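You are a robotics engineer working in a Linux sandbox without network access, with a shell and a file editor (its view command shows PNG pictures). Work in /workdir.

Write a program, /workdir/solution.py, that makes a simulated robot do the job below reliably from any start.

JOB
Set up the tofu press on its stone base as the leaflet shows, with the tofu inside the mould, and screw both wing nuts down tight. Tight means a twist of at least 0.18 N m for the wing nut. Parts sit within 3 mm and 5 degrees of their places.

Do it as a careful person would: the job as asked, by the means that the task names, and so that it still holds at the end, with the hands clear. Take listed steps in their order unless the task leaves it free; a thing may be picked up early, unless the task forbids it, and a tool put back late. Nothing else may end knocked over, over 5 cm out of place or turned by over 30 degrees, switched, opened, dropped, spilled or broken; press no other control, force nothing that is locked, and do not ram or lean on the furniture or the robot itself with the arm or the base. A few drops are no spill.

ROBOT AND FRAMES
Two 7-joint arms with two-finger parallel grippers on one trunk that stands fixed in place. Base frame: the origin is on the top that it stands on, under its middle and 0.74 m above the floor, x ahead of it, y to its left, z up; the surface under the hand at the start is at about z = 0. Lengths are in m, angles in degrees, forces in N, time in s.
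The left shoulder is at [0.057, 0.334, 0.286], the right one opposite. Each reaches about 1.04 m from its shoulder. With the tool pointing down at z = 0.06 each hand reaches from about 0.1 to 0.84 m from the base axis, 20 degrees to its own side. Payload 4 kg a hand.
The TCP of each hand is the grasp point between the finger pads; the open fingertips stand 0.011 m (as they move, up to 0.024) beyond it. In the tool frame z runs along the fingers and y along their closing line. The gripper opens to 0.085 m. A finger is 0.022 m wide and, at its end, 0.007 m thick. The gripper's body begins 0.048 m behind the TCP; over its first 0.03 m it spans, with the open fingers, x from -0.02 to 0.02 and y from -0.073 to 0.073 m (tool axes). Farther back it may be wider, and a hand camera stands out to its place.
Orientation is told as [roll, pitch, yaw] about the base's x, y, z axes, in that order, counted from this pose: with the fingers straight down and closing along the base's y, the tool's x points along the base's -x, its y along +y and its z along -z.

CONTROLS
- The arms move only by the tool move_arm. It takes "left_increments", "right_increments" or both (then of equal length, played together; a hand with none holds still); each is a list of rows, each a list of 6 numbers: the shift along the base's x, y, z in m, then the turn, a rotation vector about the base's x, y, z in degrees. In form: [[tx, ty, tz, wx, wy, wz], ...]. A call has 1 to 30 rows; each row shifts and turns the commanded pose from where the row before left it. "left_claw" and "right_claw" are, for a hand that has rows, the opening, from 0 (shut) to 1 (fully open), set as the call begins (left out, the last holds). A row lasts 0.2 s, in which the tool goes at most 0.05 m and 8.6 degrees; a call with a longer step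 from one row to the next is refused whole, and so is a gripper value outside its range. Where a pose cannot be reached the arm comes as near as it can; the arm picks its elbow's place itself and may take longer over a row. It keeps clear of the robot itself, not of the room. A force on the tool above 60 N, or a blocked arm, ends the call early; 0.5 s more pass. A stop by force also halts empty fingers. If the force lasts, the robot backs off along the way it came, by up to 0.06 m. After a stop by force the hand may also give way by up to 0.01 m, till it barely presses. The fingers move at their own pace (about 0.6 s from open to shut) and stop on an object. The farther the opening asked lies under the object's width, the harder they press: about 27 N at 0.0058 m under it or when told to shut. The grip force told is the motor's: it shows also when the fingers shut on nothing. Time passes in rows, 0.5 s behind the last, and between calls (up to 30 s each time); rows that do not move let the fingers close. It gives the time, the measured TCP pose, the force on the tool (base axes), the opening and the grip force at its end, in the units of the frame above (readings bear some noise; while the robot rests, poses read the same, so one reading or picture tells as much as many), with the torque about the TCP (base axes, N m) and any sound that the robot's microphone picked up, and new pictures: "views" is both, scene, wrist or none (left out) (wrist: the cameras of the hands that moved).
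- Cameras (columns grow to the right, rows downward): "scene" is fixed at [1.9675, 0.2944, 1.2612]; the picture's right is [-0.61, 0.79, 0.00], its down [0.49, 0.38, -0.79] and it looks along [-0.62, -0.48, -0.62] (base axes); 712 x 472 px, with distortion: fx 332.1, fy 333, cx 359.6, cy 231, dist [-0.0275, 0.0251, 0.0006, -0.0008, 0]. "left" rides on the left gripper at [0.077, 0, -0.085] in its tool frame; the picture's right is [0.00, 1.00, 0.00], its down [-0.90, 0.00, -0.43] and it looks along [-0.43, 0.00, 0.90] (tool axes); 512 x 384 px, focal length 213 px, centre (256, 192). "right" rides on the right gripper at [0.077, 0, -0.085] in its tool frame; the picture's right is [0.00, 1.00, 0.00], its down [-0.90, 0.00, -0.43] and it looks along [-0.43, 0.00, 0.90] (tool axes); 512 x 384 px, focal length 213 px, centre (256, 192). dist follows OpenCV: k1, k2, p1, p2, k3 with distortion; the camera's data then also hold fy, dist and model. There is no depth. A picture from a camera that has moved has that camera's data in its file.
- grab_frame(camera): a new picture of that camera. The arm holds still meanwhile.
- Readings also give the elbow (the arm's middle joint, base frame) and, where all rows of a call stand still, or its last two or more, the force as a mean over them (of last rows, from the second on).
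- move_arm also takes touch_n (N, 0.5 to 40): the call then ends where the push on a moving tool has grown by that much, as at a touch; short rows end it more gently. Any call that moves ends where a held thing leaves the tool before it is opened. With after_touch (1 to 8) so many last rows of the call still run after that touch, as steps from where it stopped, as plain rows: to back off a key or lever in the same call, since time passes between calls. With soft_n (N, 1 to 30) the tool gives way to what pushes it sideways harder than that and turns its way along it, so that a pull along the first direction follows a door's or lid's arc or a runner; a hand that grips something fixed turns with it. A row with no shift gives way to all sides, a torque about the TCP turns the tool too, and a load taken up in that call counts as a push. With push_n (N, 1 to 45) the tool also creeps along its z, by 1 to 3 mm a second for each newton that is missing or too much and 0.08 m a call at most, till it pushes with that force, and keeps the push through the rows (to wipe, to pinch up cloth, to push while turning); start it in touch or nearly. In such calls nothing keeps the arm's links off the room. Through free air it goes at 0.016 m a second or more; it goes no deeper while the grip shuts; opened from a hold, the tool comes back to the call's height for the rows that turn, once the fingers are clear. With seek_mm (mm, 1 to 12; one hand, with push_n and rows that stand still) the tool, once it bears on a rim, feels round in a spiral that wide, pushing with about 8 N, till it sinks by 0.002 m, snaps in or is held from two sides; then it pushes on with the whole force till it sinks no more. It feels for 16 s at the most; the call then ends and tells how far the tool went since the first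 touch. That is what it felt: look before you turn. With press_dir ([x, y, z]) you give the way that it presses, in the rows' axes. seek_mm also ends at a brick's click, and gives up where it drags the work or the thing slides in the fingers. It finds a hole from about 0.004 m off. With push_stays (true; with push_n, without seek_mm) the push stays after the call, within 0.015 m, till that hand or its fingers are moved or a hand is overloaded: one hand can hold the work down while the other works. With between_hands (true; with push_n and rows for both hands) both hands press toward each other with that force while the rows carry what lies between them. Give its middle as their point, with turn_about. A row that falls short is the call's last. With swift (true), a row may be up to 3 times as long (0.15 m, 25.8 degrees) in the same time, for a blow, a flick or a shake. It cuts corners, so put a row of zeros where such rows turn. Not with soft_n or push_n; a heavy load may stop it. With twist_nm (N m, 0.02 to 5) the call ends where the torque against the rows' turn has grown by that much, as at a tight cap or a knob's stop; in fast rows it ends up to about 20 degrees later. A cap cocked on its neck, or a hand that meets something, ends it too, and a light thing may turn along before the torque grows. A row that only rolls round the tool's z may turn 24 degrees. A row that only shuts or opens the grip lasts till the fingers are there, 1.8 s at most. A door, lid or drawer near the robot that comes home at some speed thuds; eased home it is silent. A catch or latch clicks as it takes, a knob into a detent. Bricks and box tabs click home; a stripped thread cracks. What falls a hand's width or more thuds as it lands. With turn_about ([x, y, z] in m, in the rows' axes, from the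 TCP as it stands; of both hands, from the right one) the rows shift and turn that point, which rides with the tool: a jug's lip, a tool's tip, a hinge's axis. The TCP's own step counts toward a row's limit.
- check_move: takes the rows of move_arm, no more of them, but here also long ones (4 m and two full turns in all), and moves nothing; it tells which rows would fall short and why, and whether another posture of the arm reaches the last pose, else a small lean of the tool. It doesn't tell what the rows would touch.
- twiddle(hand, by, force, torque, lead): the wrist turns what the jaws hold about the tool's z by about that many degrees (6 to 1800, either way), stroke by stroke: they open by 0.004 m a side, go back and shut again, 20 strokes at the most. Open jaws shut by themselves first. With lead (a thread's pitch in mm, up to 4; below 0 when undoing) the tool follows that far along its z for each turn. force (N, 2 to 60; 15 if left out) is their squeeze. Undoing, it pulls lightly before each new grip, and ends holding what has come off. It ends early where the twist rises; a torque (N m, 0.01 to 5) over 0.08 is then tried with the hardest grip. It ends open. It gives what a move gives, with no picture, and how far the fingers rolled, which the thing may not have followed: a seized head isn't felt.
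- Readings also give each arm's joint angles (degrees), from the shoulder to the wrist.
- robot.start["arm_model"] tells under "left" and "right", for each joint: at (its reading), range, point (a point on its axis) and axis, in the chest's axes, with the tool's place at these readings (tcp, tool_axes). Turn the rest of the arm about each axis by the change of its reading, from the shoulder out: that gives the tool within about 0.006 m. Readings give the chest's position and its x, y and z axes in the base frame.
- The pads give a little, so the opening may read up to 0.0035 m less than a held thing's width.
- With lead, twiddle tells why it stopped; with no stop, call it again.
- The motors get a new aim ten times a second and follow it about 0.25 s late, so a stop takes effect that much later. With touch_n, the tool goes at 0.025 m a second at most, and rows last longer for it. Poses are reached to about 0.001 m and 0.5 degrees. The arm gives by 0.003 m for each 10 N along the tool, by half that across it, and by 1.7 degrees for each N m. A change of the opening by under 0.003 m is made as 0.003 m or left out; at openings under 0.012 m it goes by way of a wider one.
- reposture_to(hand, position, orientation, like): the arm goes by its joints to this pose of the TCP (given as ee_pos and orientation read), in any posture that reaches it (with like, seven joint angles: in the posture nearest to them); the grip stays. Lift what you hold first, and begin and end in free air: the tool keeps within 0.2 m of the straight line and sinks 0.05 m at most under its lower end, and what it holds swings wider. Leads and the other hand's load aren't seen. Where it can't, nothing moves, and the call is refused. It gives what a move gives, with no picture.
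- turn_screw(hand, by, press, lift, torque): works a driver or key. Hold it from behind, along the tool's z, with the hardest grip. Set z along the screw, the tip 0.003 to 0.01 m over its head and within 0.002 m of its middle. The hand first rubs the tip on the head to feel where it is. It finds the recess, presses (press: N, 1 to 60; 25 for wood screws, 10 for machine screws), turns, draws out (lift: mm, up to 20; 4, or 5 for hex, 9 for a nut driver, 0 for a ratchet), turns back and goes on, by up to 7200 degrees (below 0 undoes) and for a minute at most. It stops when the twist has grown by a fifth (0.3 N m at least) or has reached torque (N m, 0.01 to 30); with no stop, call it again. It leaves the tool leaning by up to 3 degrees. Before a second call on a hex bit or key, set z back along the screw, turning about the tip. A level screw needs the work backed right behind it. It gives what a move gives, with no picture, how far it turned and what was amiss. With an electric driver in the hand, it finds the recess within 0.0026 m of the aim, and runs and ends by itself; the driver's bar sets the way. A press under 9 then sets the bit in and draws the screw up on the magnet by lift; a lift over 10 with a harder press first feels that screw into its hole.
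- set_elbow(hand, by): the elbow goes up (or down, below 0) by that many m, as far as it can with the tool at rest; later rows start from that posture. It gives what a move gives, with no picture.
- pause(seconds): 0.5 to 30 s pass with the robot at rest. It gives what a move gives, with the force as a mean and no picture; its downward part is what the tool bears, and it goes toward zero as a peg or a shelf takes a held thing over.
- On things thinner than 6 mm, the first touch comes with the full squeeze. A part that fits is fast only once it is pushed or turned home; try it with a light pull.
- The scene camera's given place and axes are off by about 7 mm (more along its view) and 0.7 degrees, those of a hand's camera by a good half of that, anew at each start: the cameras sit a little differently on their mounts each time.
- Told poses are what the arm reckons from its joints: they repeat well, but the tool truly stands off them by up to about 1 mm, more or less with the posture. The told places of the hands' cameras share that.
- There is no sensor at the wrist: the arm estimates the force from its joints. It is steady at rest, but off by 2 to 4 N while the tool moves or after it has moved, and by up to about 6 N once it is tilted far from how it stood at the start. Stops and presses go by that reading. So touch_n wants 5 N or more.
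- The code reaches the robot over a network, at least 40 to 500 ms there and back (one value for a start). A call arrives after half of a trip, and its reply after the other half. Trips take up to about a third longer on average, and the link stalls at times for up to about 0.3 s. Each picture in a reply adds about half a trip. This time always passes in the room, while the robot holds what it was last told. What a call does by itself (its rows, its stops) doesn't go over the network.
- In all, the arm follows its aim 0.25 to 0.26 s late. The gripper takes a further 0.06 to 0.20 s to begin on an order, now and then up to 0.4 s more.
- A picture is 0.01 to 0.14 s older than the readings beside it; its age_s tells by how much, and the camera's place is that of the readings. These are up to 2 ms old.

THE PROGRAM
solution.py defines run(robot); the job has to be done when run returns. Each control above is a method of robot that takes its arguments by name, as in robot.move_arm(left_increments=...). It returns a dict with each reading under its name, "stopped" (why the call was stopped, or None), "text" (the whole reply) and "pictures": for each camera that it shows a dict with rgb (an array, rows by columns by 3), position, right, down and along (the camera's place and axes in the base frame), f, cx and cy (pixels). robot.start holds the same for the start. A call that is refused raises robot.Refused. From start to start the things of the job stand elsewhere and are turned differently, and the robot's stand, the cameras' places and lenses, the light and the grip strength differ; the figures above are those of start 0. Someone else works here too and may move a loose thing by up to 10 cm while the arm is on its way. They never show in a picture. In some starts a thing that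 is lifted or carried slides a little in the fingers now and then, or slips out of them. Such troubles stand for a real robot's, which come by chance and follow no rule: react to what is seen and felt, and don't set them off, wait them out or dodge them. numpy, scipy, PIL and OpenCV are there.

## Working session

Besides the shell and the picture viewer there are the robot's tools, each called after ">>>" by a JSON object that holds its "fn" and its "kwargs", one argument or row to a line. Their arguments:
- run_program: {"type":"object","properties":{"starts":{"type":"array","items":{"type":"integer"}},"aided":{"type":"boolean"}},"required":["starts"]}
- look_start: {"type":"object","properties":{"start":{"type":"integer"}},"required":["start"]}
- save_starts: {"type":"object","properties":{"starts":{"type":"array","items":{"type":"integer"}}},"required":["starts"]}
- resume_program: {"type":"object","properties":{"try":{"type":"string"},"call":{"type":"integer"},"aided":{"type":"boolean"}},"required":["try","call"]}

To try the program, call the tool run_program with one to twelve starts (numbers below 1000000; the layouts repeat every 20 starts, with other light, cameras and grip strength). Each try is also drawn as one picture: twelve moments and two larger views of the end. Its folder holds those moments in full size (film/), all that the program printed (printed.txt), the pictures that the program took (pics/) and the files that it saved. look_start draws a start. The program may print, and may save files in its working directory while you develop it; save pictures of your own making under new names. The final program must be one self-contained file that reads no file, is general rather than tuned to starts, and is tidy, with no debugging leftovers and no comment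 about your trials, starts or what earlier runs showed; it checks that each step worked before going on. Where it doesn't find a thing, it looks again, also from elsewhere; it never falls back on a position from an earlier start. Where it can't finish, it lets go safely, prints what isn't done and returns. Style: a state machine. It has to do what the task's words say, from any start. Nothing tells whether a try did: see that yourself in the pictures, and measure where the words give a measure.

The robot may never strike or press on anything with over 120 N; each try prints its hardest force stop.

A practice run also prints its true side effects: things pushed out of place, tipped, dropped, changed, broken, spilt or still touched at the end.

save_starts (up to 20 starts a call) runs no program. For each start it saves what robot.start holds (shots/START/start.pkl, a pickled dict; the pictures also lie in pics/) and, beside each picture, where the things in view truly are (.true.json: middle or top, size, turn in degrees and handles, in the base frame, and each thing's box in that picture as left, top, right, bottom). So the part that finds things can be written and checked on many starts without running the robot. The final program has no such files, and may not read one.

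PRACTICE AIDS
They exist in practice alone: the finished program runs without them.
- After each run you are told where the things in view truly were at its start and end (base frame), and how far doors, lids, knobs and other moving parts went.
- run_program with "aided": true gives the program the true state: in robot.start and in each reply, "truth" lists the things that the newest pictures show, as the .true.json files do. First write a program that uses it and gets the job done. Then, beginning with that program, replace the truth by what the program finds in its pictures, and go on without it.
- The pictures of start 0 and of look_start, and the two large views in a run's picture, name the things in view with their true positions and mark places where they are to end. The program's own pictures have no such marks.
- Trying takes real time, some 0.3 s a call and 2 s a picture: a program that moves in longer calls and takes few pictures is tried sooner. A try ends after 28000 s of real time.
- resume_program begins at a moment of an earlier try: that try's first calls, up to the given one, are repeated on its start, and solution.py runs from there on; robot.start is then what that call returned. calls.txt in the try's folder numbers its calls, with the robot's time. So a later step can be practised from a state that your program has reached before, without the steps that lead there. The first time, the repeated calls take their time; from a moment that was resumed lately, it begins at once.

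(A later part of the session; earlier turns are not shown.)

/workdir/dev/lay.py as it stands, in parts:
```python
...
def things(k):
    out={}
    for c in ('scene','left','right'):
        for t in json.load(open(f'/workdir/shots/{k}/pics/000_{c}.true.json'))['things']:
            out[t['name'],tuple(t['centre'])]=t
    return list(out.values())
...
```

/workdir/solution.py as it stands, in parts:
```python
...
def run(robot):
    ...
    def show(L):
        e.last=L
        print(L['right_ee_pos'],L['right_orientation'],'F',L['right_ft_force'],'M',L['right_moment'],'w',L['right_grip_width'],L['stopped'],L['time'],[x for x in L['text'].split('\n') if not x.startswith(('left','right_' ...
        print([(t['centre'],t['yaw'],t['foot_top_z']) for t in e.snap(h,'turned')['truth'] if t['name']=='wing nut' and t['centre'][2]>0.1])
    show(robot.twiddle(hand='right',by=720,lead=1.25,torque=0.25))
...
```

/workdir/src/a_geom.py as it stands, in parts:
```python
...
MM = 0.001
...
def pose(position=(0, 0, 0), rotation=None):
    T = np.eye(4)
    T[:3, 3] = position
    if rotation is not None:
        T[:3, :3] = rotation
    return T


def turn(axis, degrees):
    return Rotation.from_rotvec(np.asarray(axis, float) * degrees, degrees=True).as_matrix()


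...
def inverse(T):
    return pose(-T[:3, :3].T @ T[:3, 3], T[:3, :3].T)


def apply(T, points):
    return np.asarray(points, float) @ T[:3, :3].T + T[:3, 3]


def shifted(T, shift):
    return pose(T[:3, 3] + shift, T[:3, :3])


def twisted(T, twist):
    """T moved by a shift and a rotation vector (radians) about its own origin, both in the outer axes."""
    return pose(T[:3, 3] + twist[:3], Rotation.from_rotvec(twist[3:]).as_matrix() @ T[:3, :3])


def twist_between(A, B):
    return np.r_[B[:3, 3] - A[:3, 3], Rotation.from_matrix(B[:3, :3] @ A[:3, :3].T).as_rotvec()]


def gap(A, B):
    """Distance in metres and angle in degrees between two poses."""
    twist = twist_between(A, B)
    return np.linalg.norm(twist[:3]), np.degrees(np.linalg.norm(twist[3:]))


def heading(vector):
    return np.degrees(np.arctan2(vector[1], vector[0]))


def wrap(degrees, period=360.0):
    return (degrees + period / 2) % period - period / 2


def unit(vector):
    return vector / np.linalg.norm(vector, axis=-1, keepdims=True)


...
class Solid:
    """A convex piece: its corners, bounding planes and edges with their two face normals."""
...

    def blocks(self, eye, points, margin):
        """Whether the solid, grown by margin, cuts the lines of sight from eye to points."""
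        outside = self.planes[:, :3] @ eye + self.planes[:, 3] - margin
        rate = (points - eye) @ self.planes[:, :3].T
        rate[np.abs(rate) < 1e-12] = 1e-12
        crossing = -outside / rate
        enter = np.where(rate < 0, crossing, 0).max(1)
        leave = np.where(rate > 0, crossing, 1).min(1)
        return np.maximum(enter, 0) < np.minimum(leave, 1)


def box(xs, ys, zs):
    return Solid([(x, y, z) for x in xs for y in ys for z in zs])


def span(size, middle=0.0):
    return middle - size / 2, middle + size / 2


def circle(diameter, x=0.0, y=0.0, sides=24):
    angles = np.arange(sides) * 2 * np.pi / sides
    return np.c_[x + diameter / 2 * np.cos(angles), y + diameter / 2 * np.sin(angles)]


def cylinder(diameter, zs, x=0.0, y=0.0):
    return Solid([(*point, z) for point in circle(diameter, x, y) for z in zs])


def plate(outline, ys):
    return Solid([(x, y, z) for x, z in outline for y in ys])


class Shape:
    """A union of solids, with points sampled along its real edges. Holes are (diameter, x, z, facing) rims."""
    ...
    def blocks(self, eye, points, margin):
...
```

```bash
cd /workdir
cat > src/b_models.py <<'E'


# ---------------------------------------------------------------- the things of the job
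# Each model has its origin under its middle, x along its length and z up as it is used.

SIGNS = (-1, 1)
STUD_X, STUD_TOP, SHOULDER = 104, 153, 121
RECESS_FLOOR, PLATE_TOP, SLAT_TOP = 24, 8.2, 16
TRAY_FLOOR, TRAY_RIM = 5, 13
NUT_SPAN, HUB = 43.8, 17.8
WING = [(7, 3), (14.5, 5.8), (21.8, 13.5), (21.6, 19.5), (19, 23), (12.5, 22), (7, 12.5)]


def model_base():
    solids = [box(span(250), span(150), (0, RECESS_FLOOR))]
    for end in SIGNS:
        solids += [box((85.5 * end, 125 * end), span(150), (RECESS_FLOOR, 28)),
                   cylinder(20, (28, 29.5), STUD_X * end),
                   cylinder(14, (28, SHOULDER), STUD_X * end),
                   cylinder(8, (SHOULDER, STUD_TOP), STUD_X * end)]
        solids += [box((8.5 * end, 85.5 * end), (57.5 * side, 75 * side), (RECESS_FLOOR, 28)) for side in SIGNS]
    return Shape(solids, spacing=4)


def model_drain():
    solids = [box(span(168), span(112), (0, PLATE_TOP))]
    solids += [box(span(79), (40 * side, 53.7 * side), (PLATE_TOP, 28)) for side in SIGNS]
    solids += [box((75.2 * end, 83 * end), span(84), (PLATE_TOP, 20)) for end in SIGNS]
    solids += [box(span(11, 14.5 * slat), span(56), (PLATE_TOP, SLAT_TOP)) for slat in range(-3, 4)]
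    return Shape(solids, spacing=4)


def model_lapped_board(length, slot, whole, slotted):
    """A mould board: whole and slotted are the heights of its plain and its slotted half."""
    solids = [box(span(length), span(10), whole), box(span(2 * slot[0]), span(10), slotted)]
    return Shape(solids + [box((slot[1] * end, length / 2 * end), span(10), slotted) for end in SIGNS])


def model_nut():
    hub = Solid([(*point, z) for diameter, z in ((17.6, 0), (15.5, 13)) for point in circle(diameter)])
    wings = [plate([(x * side, z) for x, z in WING], span(3)) for side in SIGNS]
    return Shape([hub] + wings, holes=[(8.4, 0, 13, 1), (8.4, 0, 0, -1)], spacing=1.5)


def model_tray():
    solids = [box(span(260), span(320), (0, TRAY_FLOOR))]
    for side in SIGNS:
        solids += [box((122 * side, 130 * side), span(320), (TRAY_FLOOR, TRAY_RIM)),
                   box(span(244), (152 * side, 160 * side), (TRAY_FLOOR, TRAY_RIM))]
    return Shape(solids, spacing=6)


def model_leaflet():
    return Shape([Solid([(x, y, z) for x in span(420) for y, z in ((-96, 0), (96, 0), (96, 265))])], spacing=8)


MODELS = {
    "base": model_base,
    "drain board": model_drain,
    "tofu": lambda: Shape([box(span(94), span(52), (0, 36))]),
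    "long board": lambda: model_lapped_board(148, (49.2, 60.8), (0, 30), (30, 60)),
    "short board": lambda: model_lapped_board(106, (28.3, 39.7), (30.5, 60), (0, 30.5)),
    "pressing board": lambda: Shape([box(span(97), span(55), (0, 10)), cylinder(15, (10, 37))]),
    "block": lambda: Shape([cylinder(42, (0, 36))], holes=[(17, 0, 36, 1), (17, 0, 0, -1)]),
    "crossbar": lambda: Shape([box(span(236), span(28), (0, 14))],
                              holes=[(9.2, STUD_X * end, z, up) for end in SIGNS for z, up in ((14, 1), (0, -1))]),
    "wing nut": model_nut,
    "tray": model_tray,
    "leaflet": model_leaflet,
}


@cache
def model(kind):
    return MODELS[kind]()


class Thing:
    def __init__(self, kind, place=None):
        self.kind = kind
        self.shape = model(kind)
        self.pose = place

    @property
    def centre(self):
        return apply(self.pose, self.shape.centre)


# ---------------------------------------------------------------- the hand, in its tool frame

FULL_OPENING = 85
TOOL_DOWN = np.diag([-1.0, 1.0, -1.0])
CAMERA_TILT = 25.47
CAMERA = pose((0.077, 0, -0.085), turn(Y, -CAMERA_TILT) @ turn(Z, 90))


def finger_reach(opening):
    """How far the fingertips stand beyond the TCP (mm): they swing forward on their links as they close."""
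    return np.sqrt(57.5 ** 2 - (opening / 2 - 5.5) ** 2) - 33


@cache
def hand_model(opening):
    """Fingers, links, palm, camera and wrist at an opening in whole mm."""
    tip, half = finger_reach(opening), opening / 2
    swing = (tip - 11) / 13.5
    links = [(half, tip - 44), (half + 12, tip - 37), (half + 31, tip - 48), (69 - 7 * swing, 24 * swing - 88),
             (31, -90), (8, -80)]
    solids = [box(span(22), (half * side, (half + 7) * side), (tip - 44, tip)) for side in SIGNS]
    solids += [Solid([(x, y * side, z) for x in span(39) for y, z in links]) for side in SIGNS]
    solids += [Solid([(x, y, z) for size, z in ((40, -63), (76, -85), (76, -150)) for x in span(size)
                      for y in span(84)]),
               box((30, 105), span(56), (-135, -72)),
               Solid([(*point, z) for point in circle(120, sides=8) for z in (-150, -370)])]
    return Shape(solids, spacing=7)
E
sed -i '1i from functools import cache\n' src/a_geom.py
cat > src/c_vision.py <<'E'


# ---------------------------------------------------------------- pictures and the edges in them

class View:
    """A picture from a hand's camera. error is the small twist by which the hand stood off its told pose."""

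    def __init__(self, picture, arm):
        self.arm = arm
        self.hand_shape = hand_model(round(arm.opening))
        self.image = cv2.GaussianBlur(np.float32(picture["rgb"]) / 110, (0, 0), 0.6)
        self.focal = picture["f"]
        self.middle = np.array([picture["cx"], picture["cy"]]) - 0.5
        axes = Rotation.from_matrix(np.c_[picture["right"], picture["down"], picture["along"]]).as_matrix()
        self.told = pose(picture["position"], axes) @ inverse(CAMERA)
        self.error = np.zeros(6)

    @property
    def hand(self):
        return twisted(self.told, self.error)

    @property
    def camera(self):
        return self.hand @ self.arm.mount

    def project(self, points):
        local = apply(inverse(self.camera), points)
        local[:, 2] = np.maximum(local[:, 2], MM)
        return local[:, :2] / local[:, 2:] * self.focal + self.middle, local

    def sample(self, pixels, interpolation=cv2.INTER_LINEAR):
        flat = np.float32(pixels).reshape(len(pixels), -1, 2)
        colours = cv2.remap(self.image, flat, None, interpolation, borderMode=cv2.BORDER_REPLICATE)
        return colours.reshape(*pixels.shape[:-1], 3)

    def in_sight(self, points, others):
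        """Which points lie in the picture, hidden neither by the hand nor by the other things."""
        pixels, local = self.project(points)
        height, width = self.image.shape[:2]
        seen = (local[:, 2] > 0.02) & (pixels > 3).all(1) & (pixels < (width - 4, height - 4)).all(1)
        eye = self.camera[:3, 3]
        covers = [(self.hand_shape.solids[:5], self.hand, self.arm.outline_margin)]
        for solids, place, margin in covers + [(other.shape.solids, other.pose, -0.3 * MM) for other in others]:
            back = inverse(place)
            seen[seen] = ~blocked(solids, apply(back, eye), apply(back, points[seen]), margin)
        return seen

    def facing_edges(self, shape, place):
        """Indices of the model's edge points that face the camera and that it does not hide itself."""
        eye = apply(inverse(place), self.camera[:3, 3])
        a, b = (((eye - shape.points) * face).sum(1) > 0 for face in (shape.face_a, shape.face_b))
        facing = np.flatnonzero(np.where(shape.rounded, a != b, a | b))
        return facing[~blocked(shape.solids, eye, shape.points[facing], -0.1 * MM)]

    def visible_edges(self, thing, scene):
        facing = self.facing_edges(thing.shape, thing.pose)
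        others = [other for other in scene if other is not thing]
        return facing[self.in_sight(apply(thing.pose, thing.shape.points[facing]), others)]

    def track(self, thing, chosen, reach):
        """Looks for the picture's edge up to reach pixels to either side of the chosen model points."""
        points = apply(thing.pose, thing.shape.points[chosen])
        pixels, local = self.project(points)
        along = unit(self.project(points + 0.1 * MM * thing.shape.tangents[chosen] @ thing.pose[:3, :3].T)[0] - pixels)
        across = along[:, ::-1] * (-1, 1)
        steps = np.arange(-reach - 1, reach + 1.01, 0.5)
        grid = (pixels[:, None, None] + steps[:, None, None] * across[:, None, None]
                + np.arange(-1.5, 2)[:, None] * along[:, None, None])
        profile = self.sample(grid, cv2.INTER_CUBIC).mean(2)
        slope = np.linalg.norm(profile[:, 2:] - profile[:, :-2], axis=2)
        before, here, after = slope[:, :-2], slope[:, 1:-1], slope[:, 2:]
        steps = steps[2:-2]
        merit = (here > before) * (here >= after) * np.sqrt(here) * np.exp(-(steps / reach) ** 2)
        best = np.arange(len(points)), merit.argmax(1)
        bend = np.minimum(before[best] - 2 * here[best] + after[best], -1e-6)
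        offset = steps[best[1]] + np.clip((before[best] - after[best]) / bend, -1, 1) / 4
        gradient = np.c_[across, -(across * local[:, :2]).sum(1) / local[:, 2]] * self.focal / local[:, 2:]
        return Edges(points, pixels, along, offset, here[best] * (merit[best] > 0), gradient @ self.camera[:3, :3].T)


Edges = namedtuple("Edges", "points pixels along offset strength gradient")


def crowded(tracks):
    """Per track, the edge points that have a parallel neighbour too near to be told apart from it."""
    pixels, along = np.vstack([edges.pixels for edges in tracks]), np.vstack([edges.along for edges in tracks])
    a, b = cKDTree(pixels).query_pairs(4.5, output_type="ndarray").T
    apart = np.abs(((pixels[b] - pixels[a]) * along[a, ::-1] * (-1, 1)).sum(1))
    close = (np.abs((along[a] * along[b]).sum(1)) > 0.95) & (apart > 0.5) & (apart < 2.6)
    marked = np.zeros(len(pixels), bool)
    marked[a[close]] = marked[b[close]] = True
    return np.split(marked, np.cumsum([len(edges.pixels) for edges in tracks])[:-1])


def support(views, thing, scene):
    """The share of a thing's visible edges that the pictures bear out."""
    hits = []
    for view in views:
        chosen = view.visible_edges(thing, scene)
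        if len(chosen):
            edges = view.track(thing, chosen, 3)
            hits += list(np.clip(edges.strength / 0.08, 0, 1) * np.exp(-(edges.offset / 1.1) ** 4))
    return sum(hits) / max(len(hits), 20)


# ---------------------------------------------------------------- fitting models to edges

class Body:
    """Things that move as one in a fit. The first is expected at a pose, give or take mm and degrees in axes."""

    def __init__(self, things, mm, degrees, expected=None, axes=np.eye(3)):
        self.things = things
        self.expected = things[0].pose if expected is None else expected
        self.stiffness = stiffness(mm, degrees, axes)

    def move(self, twist):
        change = twisted(self.things[0].pose, twist) @ inverse(self.things[0].pose)
        for thing in self.things:
            thing.pose = change @ thing.pose


def stiffness(mm, degrees, axes=np.eye(3)):
    spread = np.r_[np.ones(3) * mm * MM, np.radians(np.ones(3) * degrees)]
    turned = np.kron(np.eye(2), axes)
    return turned @ np.diag(spread ** -2) @ turned.T


def fit(views, bodies, scene, reaches=(4, 3, 3, 2, 2), view_play=(0.3, 0.03), calibrate=None):
    """Moves the bodies, the views' errors and, to calibrate it, an arm's camera mount till models and edges agree."""
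    unknowns = [*bodies, *views, calibrate]
    slot = {id(unknown): np.arange(6) + 6 * number for number, unknown in enumerate(unknowns)}
    members = [(body, thing) for body in bodies for thing in body.things]
    for round_, reach in enumerate(reaches):
        if round_ in (0, len(reaches) // 2):
            chosen = {(view, thing): view.visible_edges(thing, scene) for view in views for _, thing in members}
        normal, pull = np.zeros((6 * len(unknowns),) * 2), np.zeros(6 * len(unknowns))

        def hold(unknown, spring, stretch):
            normal[np.ix_(slot[id(unknown)], slot[id(unknown)])] += spring
            pull[slot[id(unknown)]] += spring @ stretch

        for view in views:
            shown = [(body, thing) for body, thing in members if len(chosen[view, thing])]
            tracks = [view.track(thing, chosen[view, thing], reach) for _, thing in shown]
            for (body, _), edges, unclear in zip(shown, tracks, crowded(tracks) if tracks else []):
                weight = (np.minimum(edges.strength / 0.25, 1) ** 2 * np.where(unclear, 0.1, 1)
                          / (1 + (edges.offset / (0.35 * reach)) ** 2) ** 2)
                about = [np.c_[edges.gradient, np.cross(edges.points - origin[:3, 3], edges.gradient)]
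                         for origin in (body.things[0].pose, view.hand, view.camera)]
                to_hand = np.kron(np.eye(2), view.hand[:3, :3]) * (view.arm is calibrate)
                jacobian = np.c_[about[0], -about[1], -about[2] @ to_hand]
                columns = np.r_[slot[id(body)], slot[id(view)], slot[id(calibrate)]]
                normal[np.ix_(columns, columns)] += jacobian.T @ (jacobian * weight[:, None])
                pull[columns] += jacobian.T @ (weight * edges.offset)
            hold(view, stiffness(*view_play), -view.error)
        for body in bodies:
            hold(body, body.stiffness, twist_between(body.things[0].pose, body.expected))
        hold(calibrate, stiffness(5, 0.5), twist_between(calibrate.mount if calibrate else CAMERA, CAMERA))
        step = np.linalg.solve(normal, pull)
        for body in bodies:
            body.move(step[slot[id(body)]])
        for view in views:
            view.error = view.error + step[slot[id(view)]]
        if calibrate:
            calibrate.mount = twisted(calibrate.mount, step[slot[id(calibrate)]])
E
python - <<'E'
import re
s=open('/workdir/src/a_geom.py').read()
i=s.index('    def blocks(self, eye, points, margin):\n        hidden')
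s=s[:i].rstrip()+'''


def blocked(solids, eye, points, margin):
    """Whether any of the solids hides the points from the eye."""
    hidden = np.zeros(len(points), bool)
    rays = points - eye
    lengths = (rays * rays).sum(1)
    for solid in solids:
        to_centre = solid.centre - eye
        share = np.clip(rays @ to_centre / lengths, 0, 1)
        miss = to_centre @ to_centre - 2 * share * (rays @ to_centre) + share ** 2 * lengths
        near = np.flatnonzero((miss < (solid.radius + 2 * abs(margin)) ** 2) & ~hidden)
        if len(near):
            hidden[near] = solid.blocks(eye, points[near], margin)
    return hidden
'''
s=s.replace('from functools import cache\n','from collections import namedtuple\nfrom functools import cache\n')
open('/workdir/src/a_geom.py','w').write(s)
E
cat > src/e_arm.py <<'E'


# ---------------------------------------------------------------- the arms

class Trouble(Exception):
    """A step did not work as it should."""


def hand_rotation(yaw, lean=0.0):
    """Fingers down, the hand leaning away from its camera's side by lean degrees."""
    return turn(Z, yaw) @ turn(Y, lean) @ TOOL_DOWN


def split_yaw(rotation):
    """A hand's rotation as its yaw about the upright and the tilt that goes before it."""
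    _, _, z, w = Rotation.from_matrix(rotation @ TOOL_DOWN).as_quat()
    yaw = np.degrees(2 * np.arctan2(z, w))
    return yaw, Rotation.from_matrix(turn(Z, -yaw) @ rotation @ TOOL_DOWN).as_rotvec()


def rows_through(poses):
    twists = [twist_between(a, b) for a, b in zip(poses, poses[1:])]
    return [[*map(float, twist[:3]), *map(float, np.degrees(twist[3:]))] for twist in twists]


class Arm:
    CRUISE = 0.27
    ROWS_PER_CALL = 30

    def __init__(self, robot, name):
        self.robot, self.name = robot, name
        self.side = 1 if name == "left" else -1
        self.shoulder = np.array([0.057, 0.334 * self.side, 0.286])
        self.mount = CAMERA
        self.outline_margin = 8 * MM
        self.offsets = [np.zeros(3)]
        self.read(robot.start)

    def read(self, reply):
        def value(key):
            return np.array(reply[f"{self.name}_{key}"], float)
        self.told = value("ee_pos")
        rotation = Rotation.from_euler("xyz", value("orientation"), degrees=True).as_matrix() @ TOOL_DOWN
        self.pose = pose(self.told + np.median(self.offsets, axis=0), rotation)
        self.force, self.moment = value("ft_force"), value("moment")
        self.opening = float(np.clip(value("grip_width") / MM, 0, FULL_OPENING))
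        self.squeeze = float(value("grasp_force"))
        self.wrist_roll = value("joint angles")[6]

    def look(self):
        """Takes a picture. The camera's told place is the steadier reading of where the hand is."""
        view = View(self.robot.grab_frame(camera=self.name)["pictures"][self.name], self)
        self.offsets = self.offsets[-8:] + [view.told[:3, 3] - self.told]
        self.pose = view.told
        return view

    def play(self, rows, opening=None, **options):
        """Runs rows, in as many calls as they need. Returns why they were cut short, or None."""
        if opening is not None:
            options[f"{self.name}_claw"] = float(np.clip(opening / FULL_OPENING, 0, 1))
        for first in range(0, len(rows), self.ROWS_PER_CALL):
            options[f"{self.name}_increments"] = rows[first:first + self.ROWS_PER_CALL]
            reply = self.robot.move_arm(**options)
            self.read(reply)
            if reply["stopped"]:
                return reply["stopped"]
        return None

    def set_opening(self, opening):
        self.play([[0.0] * 6], opening)

    def easy_yaw(self, place):
        """The yaw at which the wrist is in the middle of its travel: the camera faces away from the shoulder."""
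        return heading(place[:3, 3] - self.shoulder) + 180 * self.side

    def wrist_strain(self, place):
        return wrap(split_yaw(place[:3, :3])[0] - self.easy_yaw(place))

    def route(self, waypoints, stride=0.035, swing=7.0):
        """Poses a row apart from here through the waypoints, turning the way round that the wrist allows."""
        poses = [self.pose]
        yaw, tilt = split_yaw(self.pose[:3, :3])
        about = self.easy_yaw(self.pose) - self.side * self.wrist_roll
        yaw = about + wrap(yaw - about)
        for goal in waypoints:
            start, goal_tilt = poses[-1][:3, 3], split_yaw(goal[:3, :3])[1]
            spin = self.easy_yaw(goal) + self.wrist_strain(goal) - yaw
            if gap(poses[-1], goal)[1] < 20:
                spin = wrap(spin)
            angle = abs(spin) + np.degrees(np.linalg.norm(goal_tilt - tilt))
            count = max(1, int(np.ceil(max(np.linalg.norm(goal[:3, 3] - start) / stride, angle / swing))))
            for share in np.arange(1, count + 1) / count:
                leaning = Rotation.from_rotvec(tilt + share * (goal_tilt - tilt)).as_matrix()
                poses.append(pose(start + share * (goal[:3, 3] - start),
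                                  turn(Z, yaw + share * spin) @ leaning @ TOOL_DOWN))
            yaw, tilt = yaw + spin, goal_tilt
        return poses

    def overhead(self, goal, height=CRUISE):
        """Waypoints that lead to goal from above."""
        height = max(height, goal[2, 3])
        return [shifted(self.pose, Z * max(height - self.pose[2, 3], 0)), shifted(goal, Z * (height - goal[2, 3])), goal]

    def can_reach(self, waypoints):
        rows = rows_through(self.route(waypoints, stride=0.2, swing=45))
        return "fall short" not in self.robot.check_move(**{f"{self.name}_increments": rows})["text"]

    def go(self, *waypoints, opening=None, stride=0.035, swing=7.0):
        """Moves through free air, and checks that the hand got there."""
        stopped = self.play(rows_through(self.route(waypoints, stride, swing)), opening)
        distance, angle = gap(self.pose, waypoints[-1])
        if stopped or distance > 6 * MM or angle > 3:
            raise Trouble(f"the {self.name} hand did not reach its goal ({stopped or 'out of reach'})")

    def feel(self, goal, touch=6.0, stride=0.004):
        """Moves slowly toward goal. Returns whether it met something on the way."""
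        return self.play(rows_through(self.route([goal], stride, 3.0)), touch_n=touch) is not None


def viewing_pose(target, yaw, slant, distance):
    """The hand's pose at which its camera looks at target from that distance, slant degrees off the upright."""
    rotation = hand_rotation(yaw, CAMERA_TILT - slant)
    camera = pose(rotation=rotation) @ CAMERA
    return pose(target - distance * camera[:3, 2] - camera[:3, 3], rotation)
E
cat > dev/x1.py <<'E'

import pickle
class Rec:
    def __init__(s, robot):
        s.r=robot; s.start=robot.start; s.log=[]; s.last=robot.start; s.tag=''
    def move_arm(s,**k):
        s.last=s.r.move_arm(**k); return s.last
    def check_move(s,**k): return s.r.check_move(**k)
    def grab_frame(s,camera):
        o=s.r.grab_frame(camera=camera)
        s.log.append((s.tag,camera,o['pictures'][camera],o.get('truth'),{k:v for k,v in s.last.items() if k not in ('pictures','text','arm_model','truth')}))
        return o
def run(robot):
    robot=Rec(robot)
    a=Arm(robot,'right')
    rng=np.random.default_rng(1)
    for mode in ('plain','half','dither','down','ditherdown'):
        for rep in range(2):
            goal=pose((0.5+rng.uniform(-.08,.08),rng.uniform(-.1,.1),0.25),hand_rotation(rng.uniform(-200,-60),20))
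            a.go(*a.overhead(goal,0.3))
            out=[]
            for it in range(6):
                a.look()
                e=twist_between(goal,a.pose)
                out.append('(%.1f %.1f %.1f|%.2f %.2f %.2f)'%(*e[:3]*1000,*np.degrees(e[3:])))
                if 'down' in mode: goal=shifted(goal,-Z*0.003)
                c=twist_between(a.pose,goal); c[3:]=np.degrees(c[3:])
                if mode=='half': c*=0.5
                rows=[c]
                if 'dither' in mode:
                    d=np.array([.0012,.0012,.0012,.3,.3,.8]); pos=[d*f for f in (1,-.8,.6,-.45,.3,-.2,0)]
                    rows=[c+pos[0]]+[q-p for p,q in zip(pos,pos[1:])]
                a.play([list(map(float,r)) for r in rows])
            print(mode,*out)
E
cat src/a_geom.py src/b_models.py src/c_vision.py src/e_arm.py dev/x1.py > solution.py; python -c "
import solution as s,time
t=time.time()
for k in s.MODELS: print(k,len(s.model(k).points),round(time.time()-t,2))
print(len(s.hand_model(85).points),time.time()-t); print(s.CAMERA)"
```

```text
base 2520 0.27
drain board 1252 0.33
tofu 240 0.34
long board 392 0.36
short board 336 0.37
pressing board 476 0.38
block 416 0.39
crossbar 436 0.39
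wing nut 438 0.41
tray 764 0.44
leaflet 352 0.45
780 0.48071980476379395
[[ 2.00464218e-16 -9.02810576e-01 -4.30038445e-01  7.70000000e-02]
 [ 1.00000000e+00  2.22044605e-16  0.00000000e+00  0.00000000e+00]
 [ 9.54877167e-17 -4.30038445e-01  9.02810576e-01 -8.50000000e-02]
 [ 0.00000000e+00  0.00000000e+00  0.00000000e+00  1.00000000e+00]]
```

>>> {"fn": "run_program", "kwargs": {
  "starts": [0]
}}

```text
start 0: the program ran to its end; ended at 127 s after 131 calls; force stops 0; side effects: none; picture: runs/008_start0/film.png
truly, at the start (base frame, m): stone press base middle [0.471, 0.059, 0.076], turned -20.0 degrees; drain board middle [0.558, -0.219, 0.019], turned 88.0 degrees; block of tofu middle [0.444, -0.264, 0.023], turned 88.0 degrees; pressing board middle [0.363, -0.261, 0.024], turned 88.0 degrees; round pressure block middle [0.446, -0.144, 0.023], turned 88.0 degrees; press crossbar middle [0.474, 0.45, 0.02], turned -180.0 degrees; long mould board middle [0.489, 0.33, 0.035], turned 90.0 degrees; short mould board middle [0.589, 0.33, 0.035], turned 90.0 degrees; long mould board middle [0.439, 0.33, 0.035], turned 90.0 degrees; short mould board middle [0.539, 0.33, 0.035], turned 90.0 degrees; wing nut middle [0.378, -0.115, 0.014], turned 25.0 degrees; wing nut middle [0.342, 0.364, 0.014], turned -170.0 degrees; tofu press leaflet middle [0.184, -0.015, 0.133], turned 93.0 degrees; mould board tray middle [0.474, 0.365, 0.009], turned 90.0 degrees; tofu tray middle [0.478, -0.216, 0.007], turned 88.0 degrees
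truly, at the end (base frame, m): stone press base middle [0.471, 0.059, 0.076], turned -20.0 degrees; drain board middle [0.558, -0.219, 0.019], turned 88.0 degrees; block of tofu middle [0.444, -0.264, 0.023], turned 88.0 degrees; pressing board middle [0.363, -0.261, 0.024], turned 88.0 degrees; round pressure block middle [0.446, -0.144, 0.023], turned 88.0 degrees; press crossbar middle [0.474, 0.45, 0.02], turned -180.0 degrees; long mould board middle [0.489, 0.33, 0.035], turned 90.0 degrees; short mould board middle [0.589, 0.33, 0.035], turned 90.0 degrees; long mould board middle [0.439, 0.33, 0.035], turned 90.0 degrees; short mould board middle [0.539, 0.33, 0.035], turned 90.0 degrees; wing nut middle [0.378, -0.115, 0.014], turned 25.0 degrees; wing nut middle [0.342, 0.364, 0.014], turned -170.0 degrees; tofu tray middle [0.478, -0.216, 0.007], turned 88.0 degrees; tofu press leaflet middle [0.184, -0.015, 0.133], turned 93.0 degrees; mould board tray middle [0.474, 0.365, 0.009], turned 90.0 degrees
plain (0.1 0.5 -0.7|-0.03 -0.01 0.24) (0.2 0.5 -0.2|-0.02 -0.00 -0.28) (0.2 0.3 -0.3|-0.03 0.01 0.24) (-0.3 0.0 0.7|-0.05 0.03 -0.29) (-0.2 -0.2 -0.4|-0.08 0.03 0.23) (-0.2 -0.1 0.6|-0.05 0.02 0.22)
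plain (0.0 -0.7 0.1|0.19 0.06 -0.11) (0.0 -0.8 0.2|0.21 -0.00 -0.14) (0.5 0.6 0.1|0.22 0.02 0.36) (-0.4 0.7 -0.2|-0.23 0.10 -0.06) (0.5 -0.4 -0.1|-0.24 0.08 -0.06) (-0.6 0.2 0.3|0.05 -0.31 -0.07)
half (-0.2 0.1 0.2|-0.01 -0.03 0.38) (-0.2 0.1 0.3|-0.03 -0.05 0.37) (0.4 0.8 -0.2|-0.03 -0.03 -0.12) (-0.5 0.0 0.1|-0.01 -0.05 -0.14) (0.3 -0.6 -0.0|-0.02 -0.04 -0.13) (0.3 0.8 -0.1|-0.02 -0.02 -0.16)
half (-0.8 0.5 -0.1|0.03 0.09 -0.29) (0.9 0.1 0.0|0.04 0.11 -0.31) (0.1 -0.2 -0.1|0.07 0.07 0.20) (0.0 -0.2 -0.2|0.06 0.08 0.19) (0.0 -0.2 -0.2|0.06 0.08 0.19) (-0.5 0.7 -0.1|0.06 0.11 -0.31)
dither (-0.4 0.7 0.4|-0.22 0.07 0.45) (-0.3 -0.9 -0.3|0.05 -0.25 -0.03) (0.1 -0.2 0.3|-0.03 0.05 0.02) (-0.1 0.8 0.1|-0.07 0.10 0.00) (-0.4 -1.2 -0.6|0.14 -0.16 -0.25) (0.1 0.2 -0.1|-0.15 0.17 0.27)
dither (0.5 -0.5 0.0|0.13 0.00 0.31) (-0.3 0.3 -0.1|-0.16 -0.11 -0.21) (-0.5 -0.0 -0.0|0.07 0.15 0.20) (0.1 -0.4 -0.3|-0.25 -0.04 -0.30) (0.3 0.4 -0.2|0.08 0.24 0.18) (-0.2 -0.6 0.6|0.01 -0.30 0.09)
down (-0.4 0.1 -0.2|-0.00 0.00 -0.02) (0.0 -0.1 0.6|-0.03 -0.02 -0.05) (0.1 -0.1 -0.6|-0.02 -0.01 -0.06) (0.0 -0.1 0.3|-0.04 -0.02 -0.04) (0.0 0.0 0.2|-0.00 -0.03 -0.02) (0.4 -0.1 -0.1|-0.02 -0.03 -0.05)
down (-0.1 -1.0 0.5|-0.06 0.01 0.28) (0.5 0.5 -0.0|-0.08 -0.02 0.25) (-0.2 -0.0 -0.1|0.31 0.32 -0.25) (0.0 -0.2 0.0|-0.07 0.01 -0.25) (-0.4 0.0 0.4|-0.10 0.01 0.24) (0.1 0.2 -0.1|-0.10 -0.01 0.24)
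ditherdown (0.1 -0.2 0.9|0.28 0.10 -0.12) (-0.3 -0.3 -0.5|-0.09 -0.12 0.02) (-0.0 -0.4 -0.4|-0.29 0.13 0.07) (-0.4 -0.0 0.2|0.28 0.17 -0.19) (-0.1 0.1 -0.5|-0.15 -0.18 0.15) (0.2 -0.5 0.2|0.20 0.11 0.12)
ditherdown (0.4 -0.6 -0.5|-0.11 -0.05 -0.06) (-0.3 0.1 0.4|-0.06 -0.03 -0.01) (0.2 -0.4 -0.1|0.24 0.27 0.14) (-0.3 0.4 -0.3|-0.11 -0.06 -0.09) (0.6 -0.1 0.1|-0.12 0.06 0.03) (-0.5 -0.4 -0.6|0.09 -0.08 -0.26)
```

```bash
cd /workdir && python - <<'E'
s=open('dev/x1.py').read()
open('dev/rec.py','w').write(s[:s.index('def run')])
E
cat > dev/x2.py <<'E'
def run(robot):
    robot=Rec(robot)
    a=Arm(robot,'right')
    rng=np.random.default_rng(2)
    for mode,back,n in (('A',[.0,.003,.005,0,0,2],2),('B',[.0,.003,.005,0,0,2],6),('C',[0,0,.004,0,0,1.5],3),('rep',[.0,.003,.005,0,0,2],3)):
        back=np.array(back)
        for rep in range(3):
            goal=pose((0.5+rng.uniform(-.08,.08),rng.uniform(-.1,.1),0.25),hand_rotation(rng.uniform(-200,-60),20))
            a.go(*a.overhead(goal,0.3))
            out=[]
            for it in range(6):
                a.look()
                e=twist_between(goal,a.pose)
                out.append('(%.1f %.1f %.1f|%.2f %.2f %.2f)'%(*e[:3]*1000,*np.degrees(e[3:])))
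                c=twist_between(a.pose,goal); c[3:]=np.degrees(c[3:])
                if mode=='rep' or it==0: c*=0
                rows=[c+back,0*c]+[-back/n]*n
                a.play([list(map(float,r)) for r in rows])
            print(mode,*out[1:])
E
cat src/a_geom.py src/b_models.py src/c_vision.py src/e_arm.py dev/rec.py dev/x2.py > solution.py
```

```text
(no output)
```

>>> {"fn": "run_program", "kwargs": {
  "starts": [0],
  "aided": true
}}

```text
start 0: the program ran to its end; ended at 181 s after 156 calls; force stops 0; side effects: none; picture: runs/009_start0/film.png
truly, at the start (base frame, m): stone press base middle [0.471, 0.059, 0.076], turned -20.0 degrees; drain board middle [0.558, -0.219, 0.019], turned 88.0 degrees; block of tofu middle [0.444, -0.264, 0.023], turned 88.0 degrees; pressing board middle [0.363, -0.261, 0.024], turned 88.0 degrees; round pressure block middle [0.446, -0.144, 0.023], turned 88.0 degrees; press crossbar middle [0.474, 0.45, 0.02], turned -180.0 degrees; long mould board middle [0.489, 0.33, 0.035], turned 90.0 degrees; short mould board middle [0.589, 0.33, 0.035], turned 90.0 degrees; long mould board middle [0.439, 0.33, 0.035], turned 90.0 degrees; short mould board middle [0.539, 0.33, 0.035], turned 90.0 degrees; wing nut middle [0.378, -0.115, 0.014], turned 25.0 degrees; wing nut middle [0.342, 0.364, 0.014], turned -170.0 degrees; tofu press leaflet middle [0.184, -0.015, 0.133], turned 93.0 degrees; mould board tray middle [0.474, 0.365, 0.009], turned 90.0 degrees; tofu tray middle [0.478, -0.216, 0.007], turned 88.0 degrees
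truly, at the end (base frame, m): stone press base middle [0.471, 0.059, 0.076], turned -20.0 degrees; drain board middle [0.558, -0.219, 0.019], turned 88.0 degrees; block of tofu middle [0.444, -0.264, 0.023], turned 88.0 degrees; pressing board middle [0.363, -0.261, 0.024], turned 88.0 degrees; round pressure block middle [0.446, -0.144, 0.023], turned 88.0 degrees; press crossbar middle [0.474, 0.45, 0.02], turned -180.0 degrees; long mould board middle [0.489, 0.33, 0.035], turned 90.0 degrees; short mould board middle [0.589, 0.33, 0.035], turned 90.0 degrees; long mould board middle [0.439, 0.33, 0.035], turned 90.0 degrees; short mould board middle [0.539, 0.33, 0.035], turned 90.0 degrees; wing nut middle [0.378, -0.115, 0.014], turned 25.0 degrees; wing nut middle [0.342, 0.364, 0.014], turned -170.0 degrees; mould board tray middle [0.474, 0.365, 0.009], turned 90.0 degrees; tofu tray middle [0.478, -0.216, 0.007], turned 88.0 degrees; tofu press leaflet middle [0.184, -0.015, 0.133], turned 93.0 degrees
A (0.4 1.0 -0.9|-0.14 0.05 0.06) (0.9 -0.3 -0.2|-0.02 -0.10 -0.21) (-0.6 0.6 0.2|0.27 0.02 0.03) (-0.3 -0.6 0.3|-0.22 -0.17 0.21) (0.4 -0.3 -0.0|0.11 0.22 0.01)
A (0.2 1.0 0.7|-0.17 -0.05 0.38) (-0.0 -0.6 -0.4|-0.15 -0.05 -0.10) (-0.1 0.7 0.6|0.16 0.09 -0.00) (0.3 -0.2 0.2|0.14 -0.00 0.26) (-0.1 0.1 -0.3|-0.25 -0.24 -0.13)
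A (0.6 -0.5 -0.1|-0.11 0.01 -0.25) (0.1 0.4 0.2|-0.11 0.01 0.08) (-0.5 -0.1 0.3|0.15 0.21 0.10) (0.2 -0.4 -0.0|-0.13 -0.06 -0.04) (0.3 0.6 0.0|-0.12 -0.11 0.08)
B (0.3 0.2 -0.3|0.05 -0.00 0.13) (0.1 0.0 0.7|0.12 -0.04 -0.32) (-0.0 0.8 -0.2|-0.31 -0.28 0.36) (-0.4 -0.6 0.5|0.37 0.25 -0.24) (0.0 -0.1 -0.1|-0.26 0.26 -0.00)
B (0.2 -0.1 -0.0|0.20 -0.02 0.06) (-0.2 -0.4 0.5|-0.38 -0.04 0.26) (0.2 -0.3 -0.3|0.26 -0.04 -0.13) (0.2 0.7 1.0|-0.32 0.05 -0.09) (-0.5 0.1 0.2|0.32 0.05 -0.01)
B (-0.6 -0.3 0.5|-0.02 0.02 0.02) (0.1 0.1 0.0|-0.02 0.03 0.03) (0.4 0.7 -0.0|-0.06 0.09 0.17) (0.1 -0.5 -0.5|-0.09 0.15 -0.25) (-0.6 0.2 0.8|0.20 -0.27 0.16)
C (-0.2 -1.0 -0.6|0.11 -0.01 -0.28) (0.3 0.2 0.4|0.11 -0.01 0.29) (-0.3 -0.0 0.4|0.11 0.01 -0.18) (-0.6 0.0 0.1|-0.34 -0.02 0.27) (0.8 -0.3 -0.2|0.35 -0.09 -0.02)
C (0.7 -0.3 0.3|-0.04 0.09 0.25) (0.2 0.1 0.4|-0.04 0.12 -0.03) (-0.1 0.3 -0.3|-0.04 0.11 0.01) (-0.0 -0.2 0.5|0.30 -0.31 0.17) (-0.6 0.2 -0.1|-0.02 0.21 -0.09)
C (-0.1 0.9 0.1|0.30 -0.08 0.23) (-0.1 -0.0 -0.3|-0.33 0.03 -0.28) (-0.1 -0.3 -0.3|0.38 -0.10 0.33) (-0.0 0.8 0.9|-0.25 -0.03 0.02) (0.6 -0.9 -0.8|0.03 0.14 -0.02)
rep (0.2 0.1 0.6|-0.34 -0.03 -0.23) (-0.3 -0.1 0.2|-0.31 -0.01 -0.23) (-0.1 -0.0 0.2|-0.33 -0.02 -0.23) (0.4 -0.3 -0.1|-0.36 0.01 -0.26) (0.2 -0.0 -0.0|-0.32 0.03 0.02)
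rep (-0.8 0.5 -0.4|0.04 0.01 -0.09) (-0.4 0.5 -0.0|-0.00 0.01 -0.06) (-0.7 0.6 -0.4|0.02 0.00 -0.11) (0.1 0.3 -0.3|-0.07 0.12 -0.17) (-0.5 0.3 -1.1|-0.17 0.16 0.05)
rep (0.3 0.1 0.0|-0.05 0.01 0.06) (0.5 0.9 -0.6|-0.10 0.02 0.01) (0.2 0.4 -0.2|-0.16 0.02 -0.13) (0.2 0.7 -0.7|-0.17 0.04 -0.12) (0.0 0.1 -0.4|0.07 -0.34 -0.10)
```

```bash
cd /workdir && cat > dev/x3.py <<'E'
def run(robot):
    robot=Rec(robot)
    T={}
    def note():
        for t in robot.log[-1][3]: T[t['name'],tuple(np.round(t['centre'],2))]=t
    for t in robot.start['truth']: T[t['name'],tuple(np.round(t['centre'],2))]=t
    for name in ('right','left'):
        a=Arm(robot,name); s=a.side
        def snap(tag,goal,h=0.27):
            w=a.overhead(goal,h)
            if not a.can_reach(w):
                print(name,tag,'unreachable',goal[:3,3].round(2),round(a.wrist_strain(goal))); return
            try: a.go(*w)
            except Trouble as e: print(name,tag,e)
            robot.tag=tag; a.look(); note()
        snap('survey',viewing_pose(np.array([0.50,0.29*s,0]),30*s,15,0.44))
        snap('survey',viewing_pose(np.array([0.43,0.20*s,0]),90*s,15,0.46))
        B=np.array([t for t in T.values() if 'base' in t['name']][0]['centre']); B[2]=0.05
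        e=a.easy_yaw(pose(B))
        for dy,sl in ((100,5),(35,35),(-35,0),(-100,25)):
            snap('cal',viewing_pose(B,e-s*dy,sl,0.31))
        for t in list(T.values()):
            c=np.array(t['centre'])
            if c[1]*s<0.05: continue
            e=a.easy_yaw(pose(c))
            if t['name']=='wing nut':
                for dy in (50,-50): snap('nut',viewing_pose(c,e+dy,20,0.16),0.12 if dy<0 else 0.27)
            elif t['name'] in ('pressing board','round pressure block','press crossbar'):
                snap(t['name'],viewing_pose(c,e+wrap(t['yaw']-e,180),25,0.19))
        a.go(*a.overhead(pose((0.42,0.42*s,0.3),hand_rotation(90*s))))
    pickle.dump((robot.log,list(T.values())),open('log.pkl','wb'))
E
cat src/a_geom.py src/b_models.py src/c_vision.py src/e_arm.py dev/rec.py dev/x3.py > solution.py
```

```text
(no output)
```

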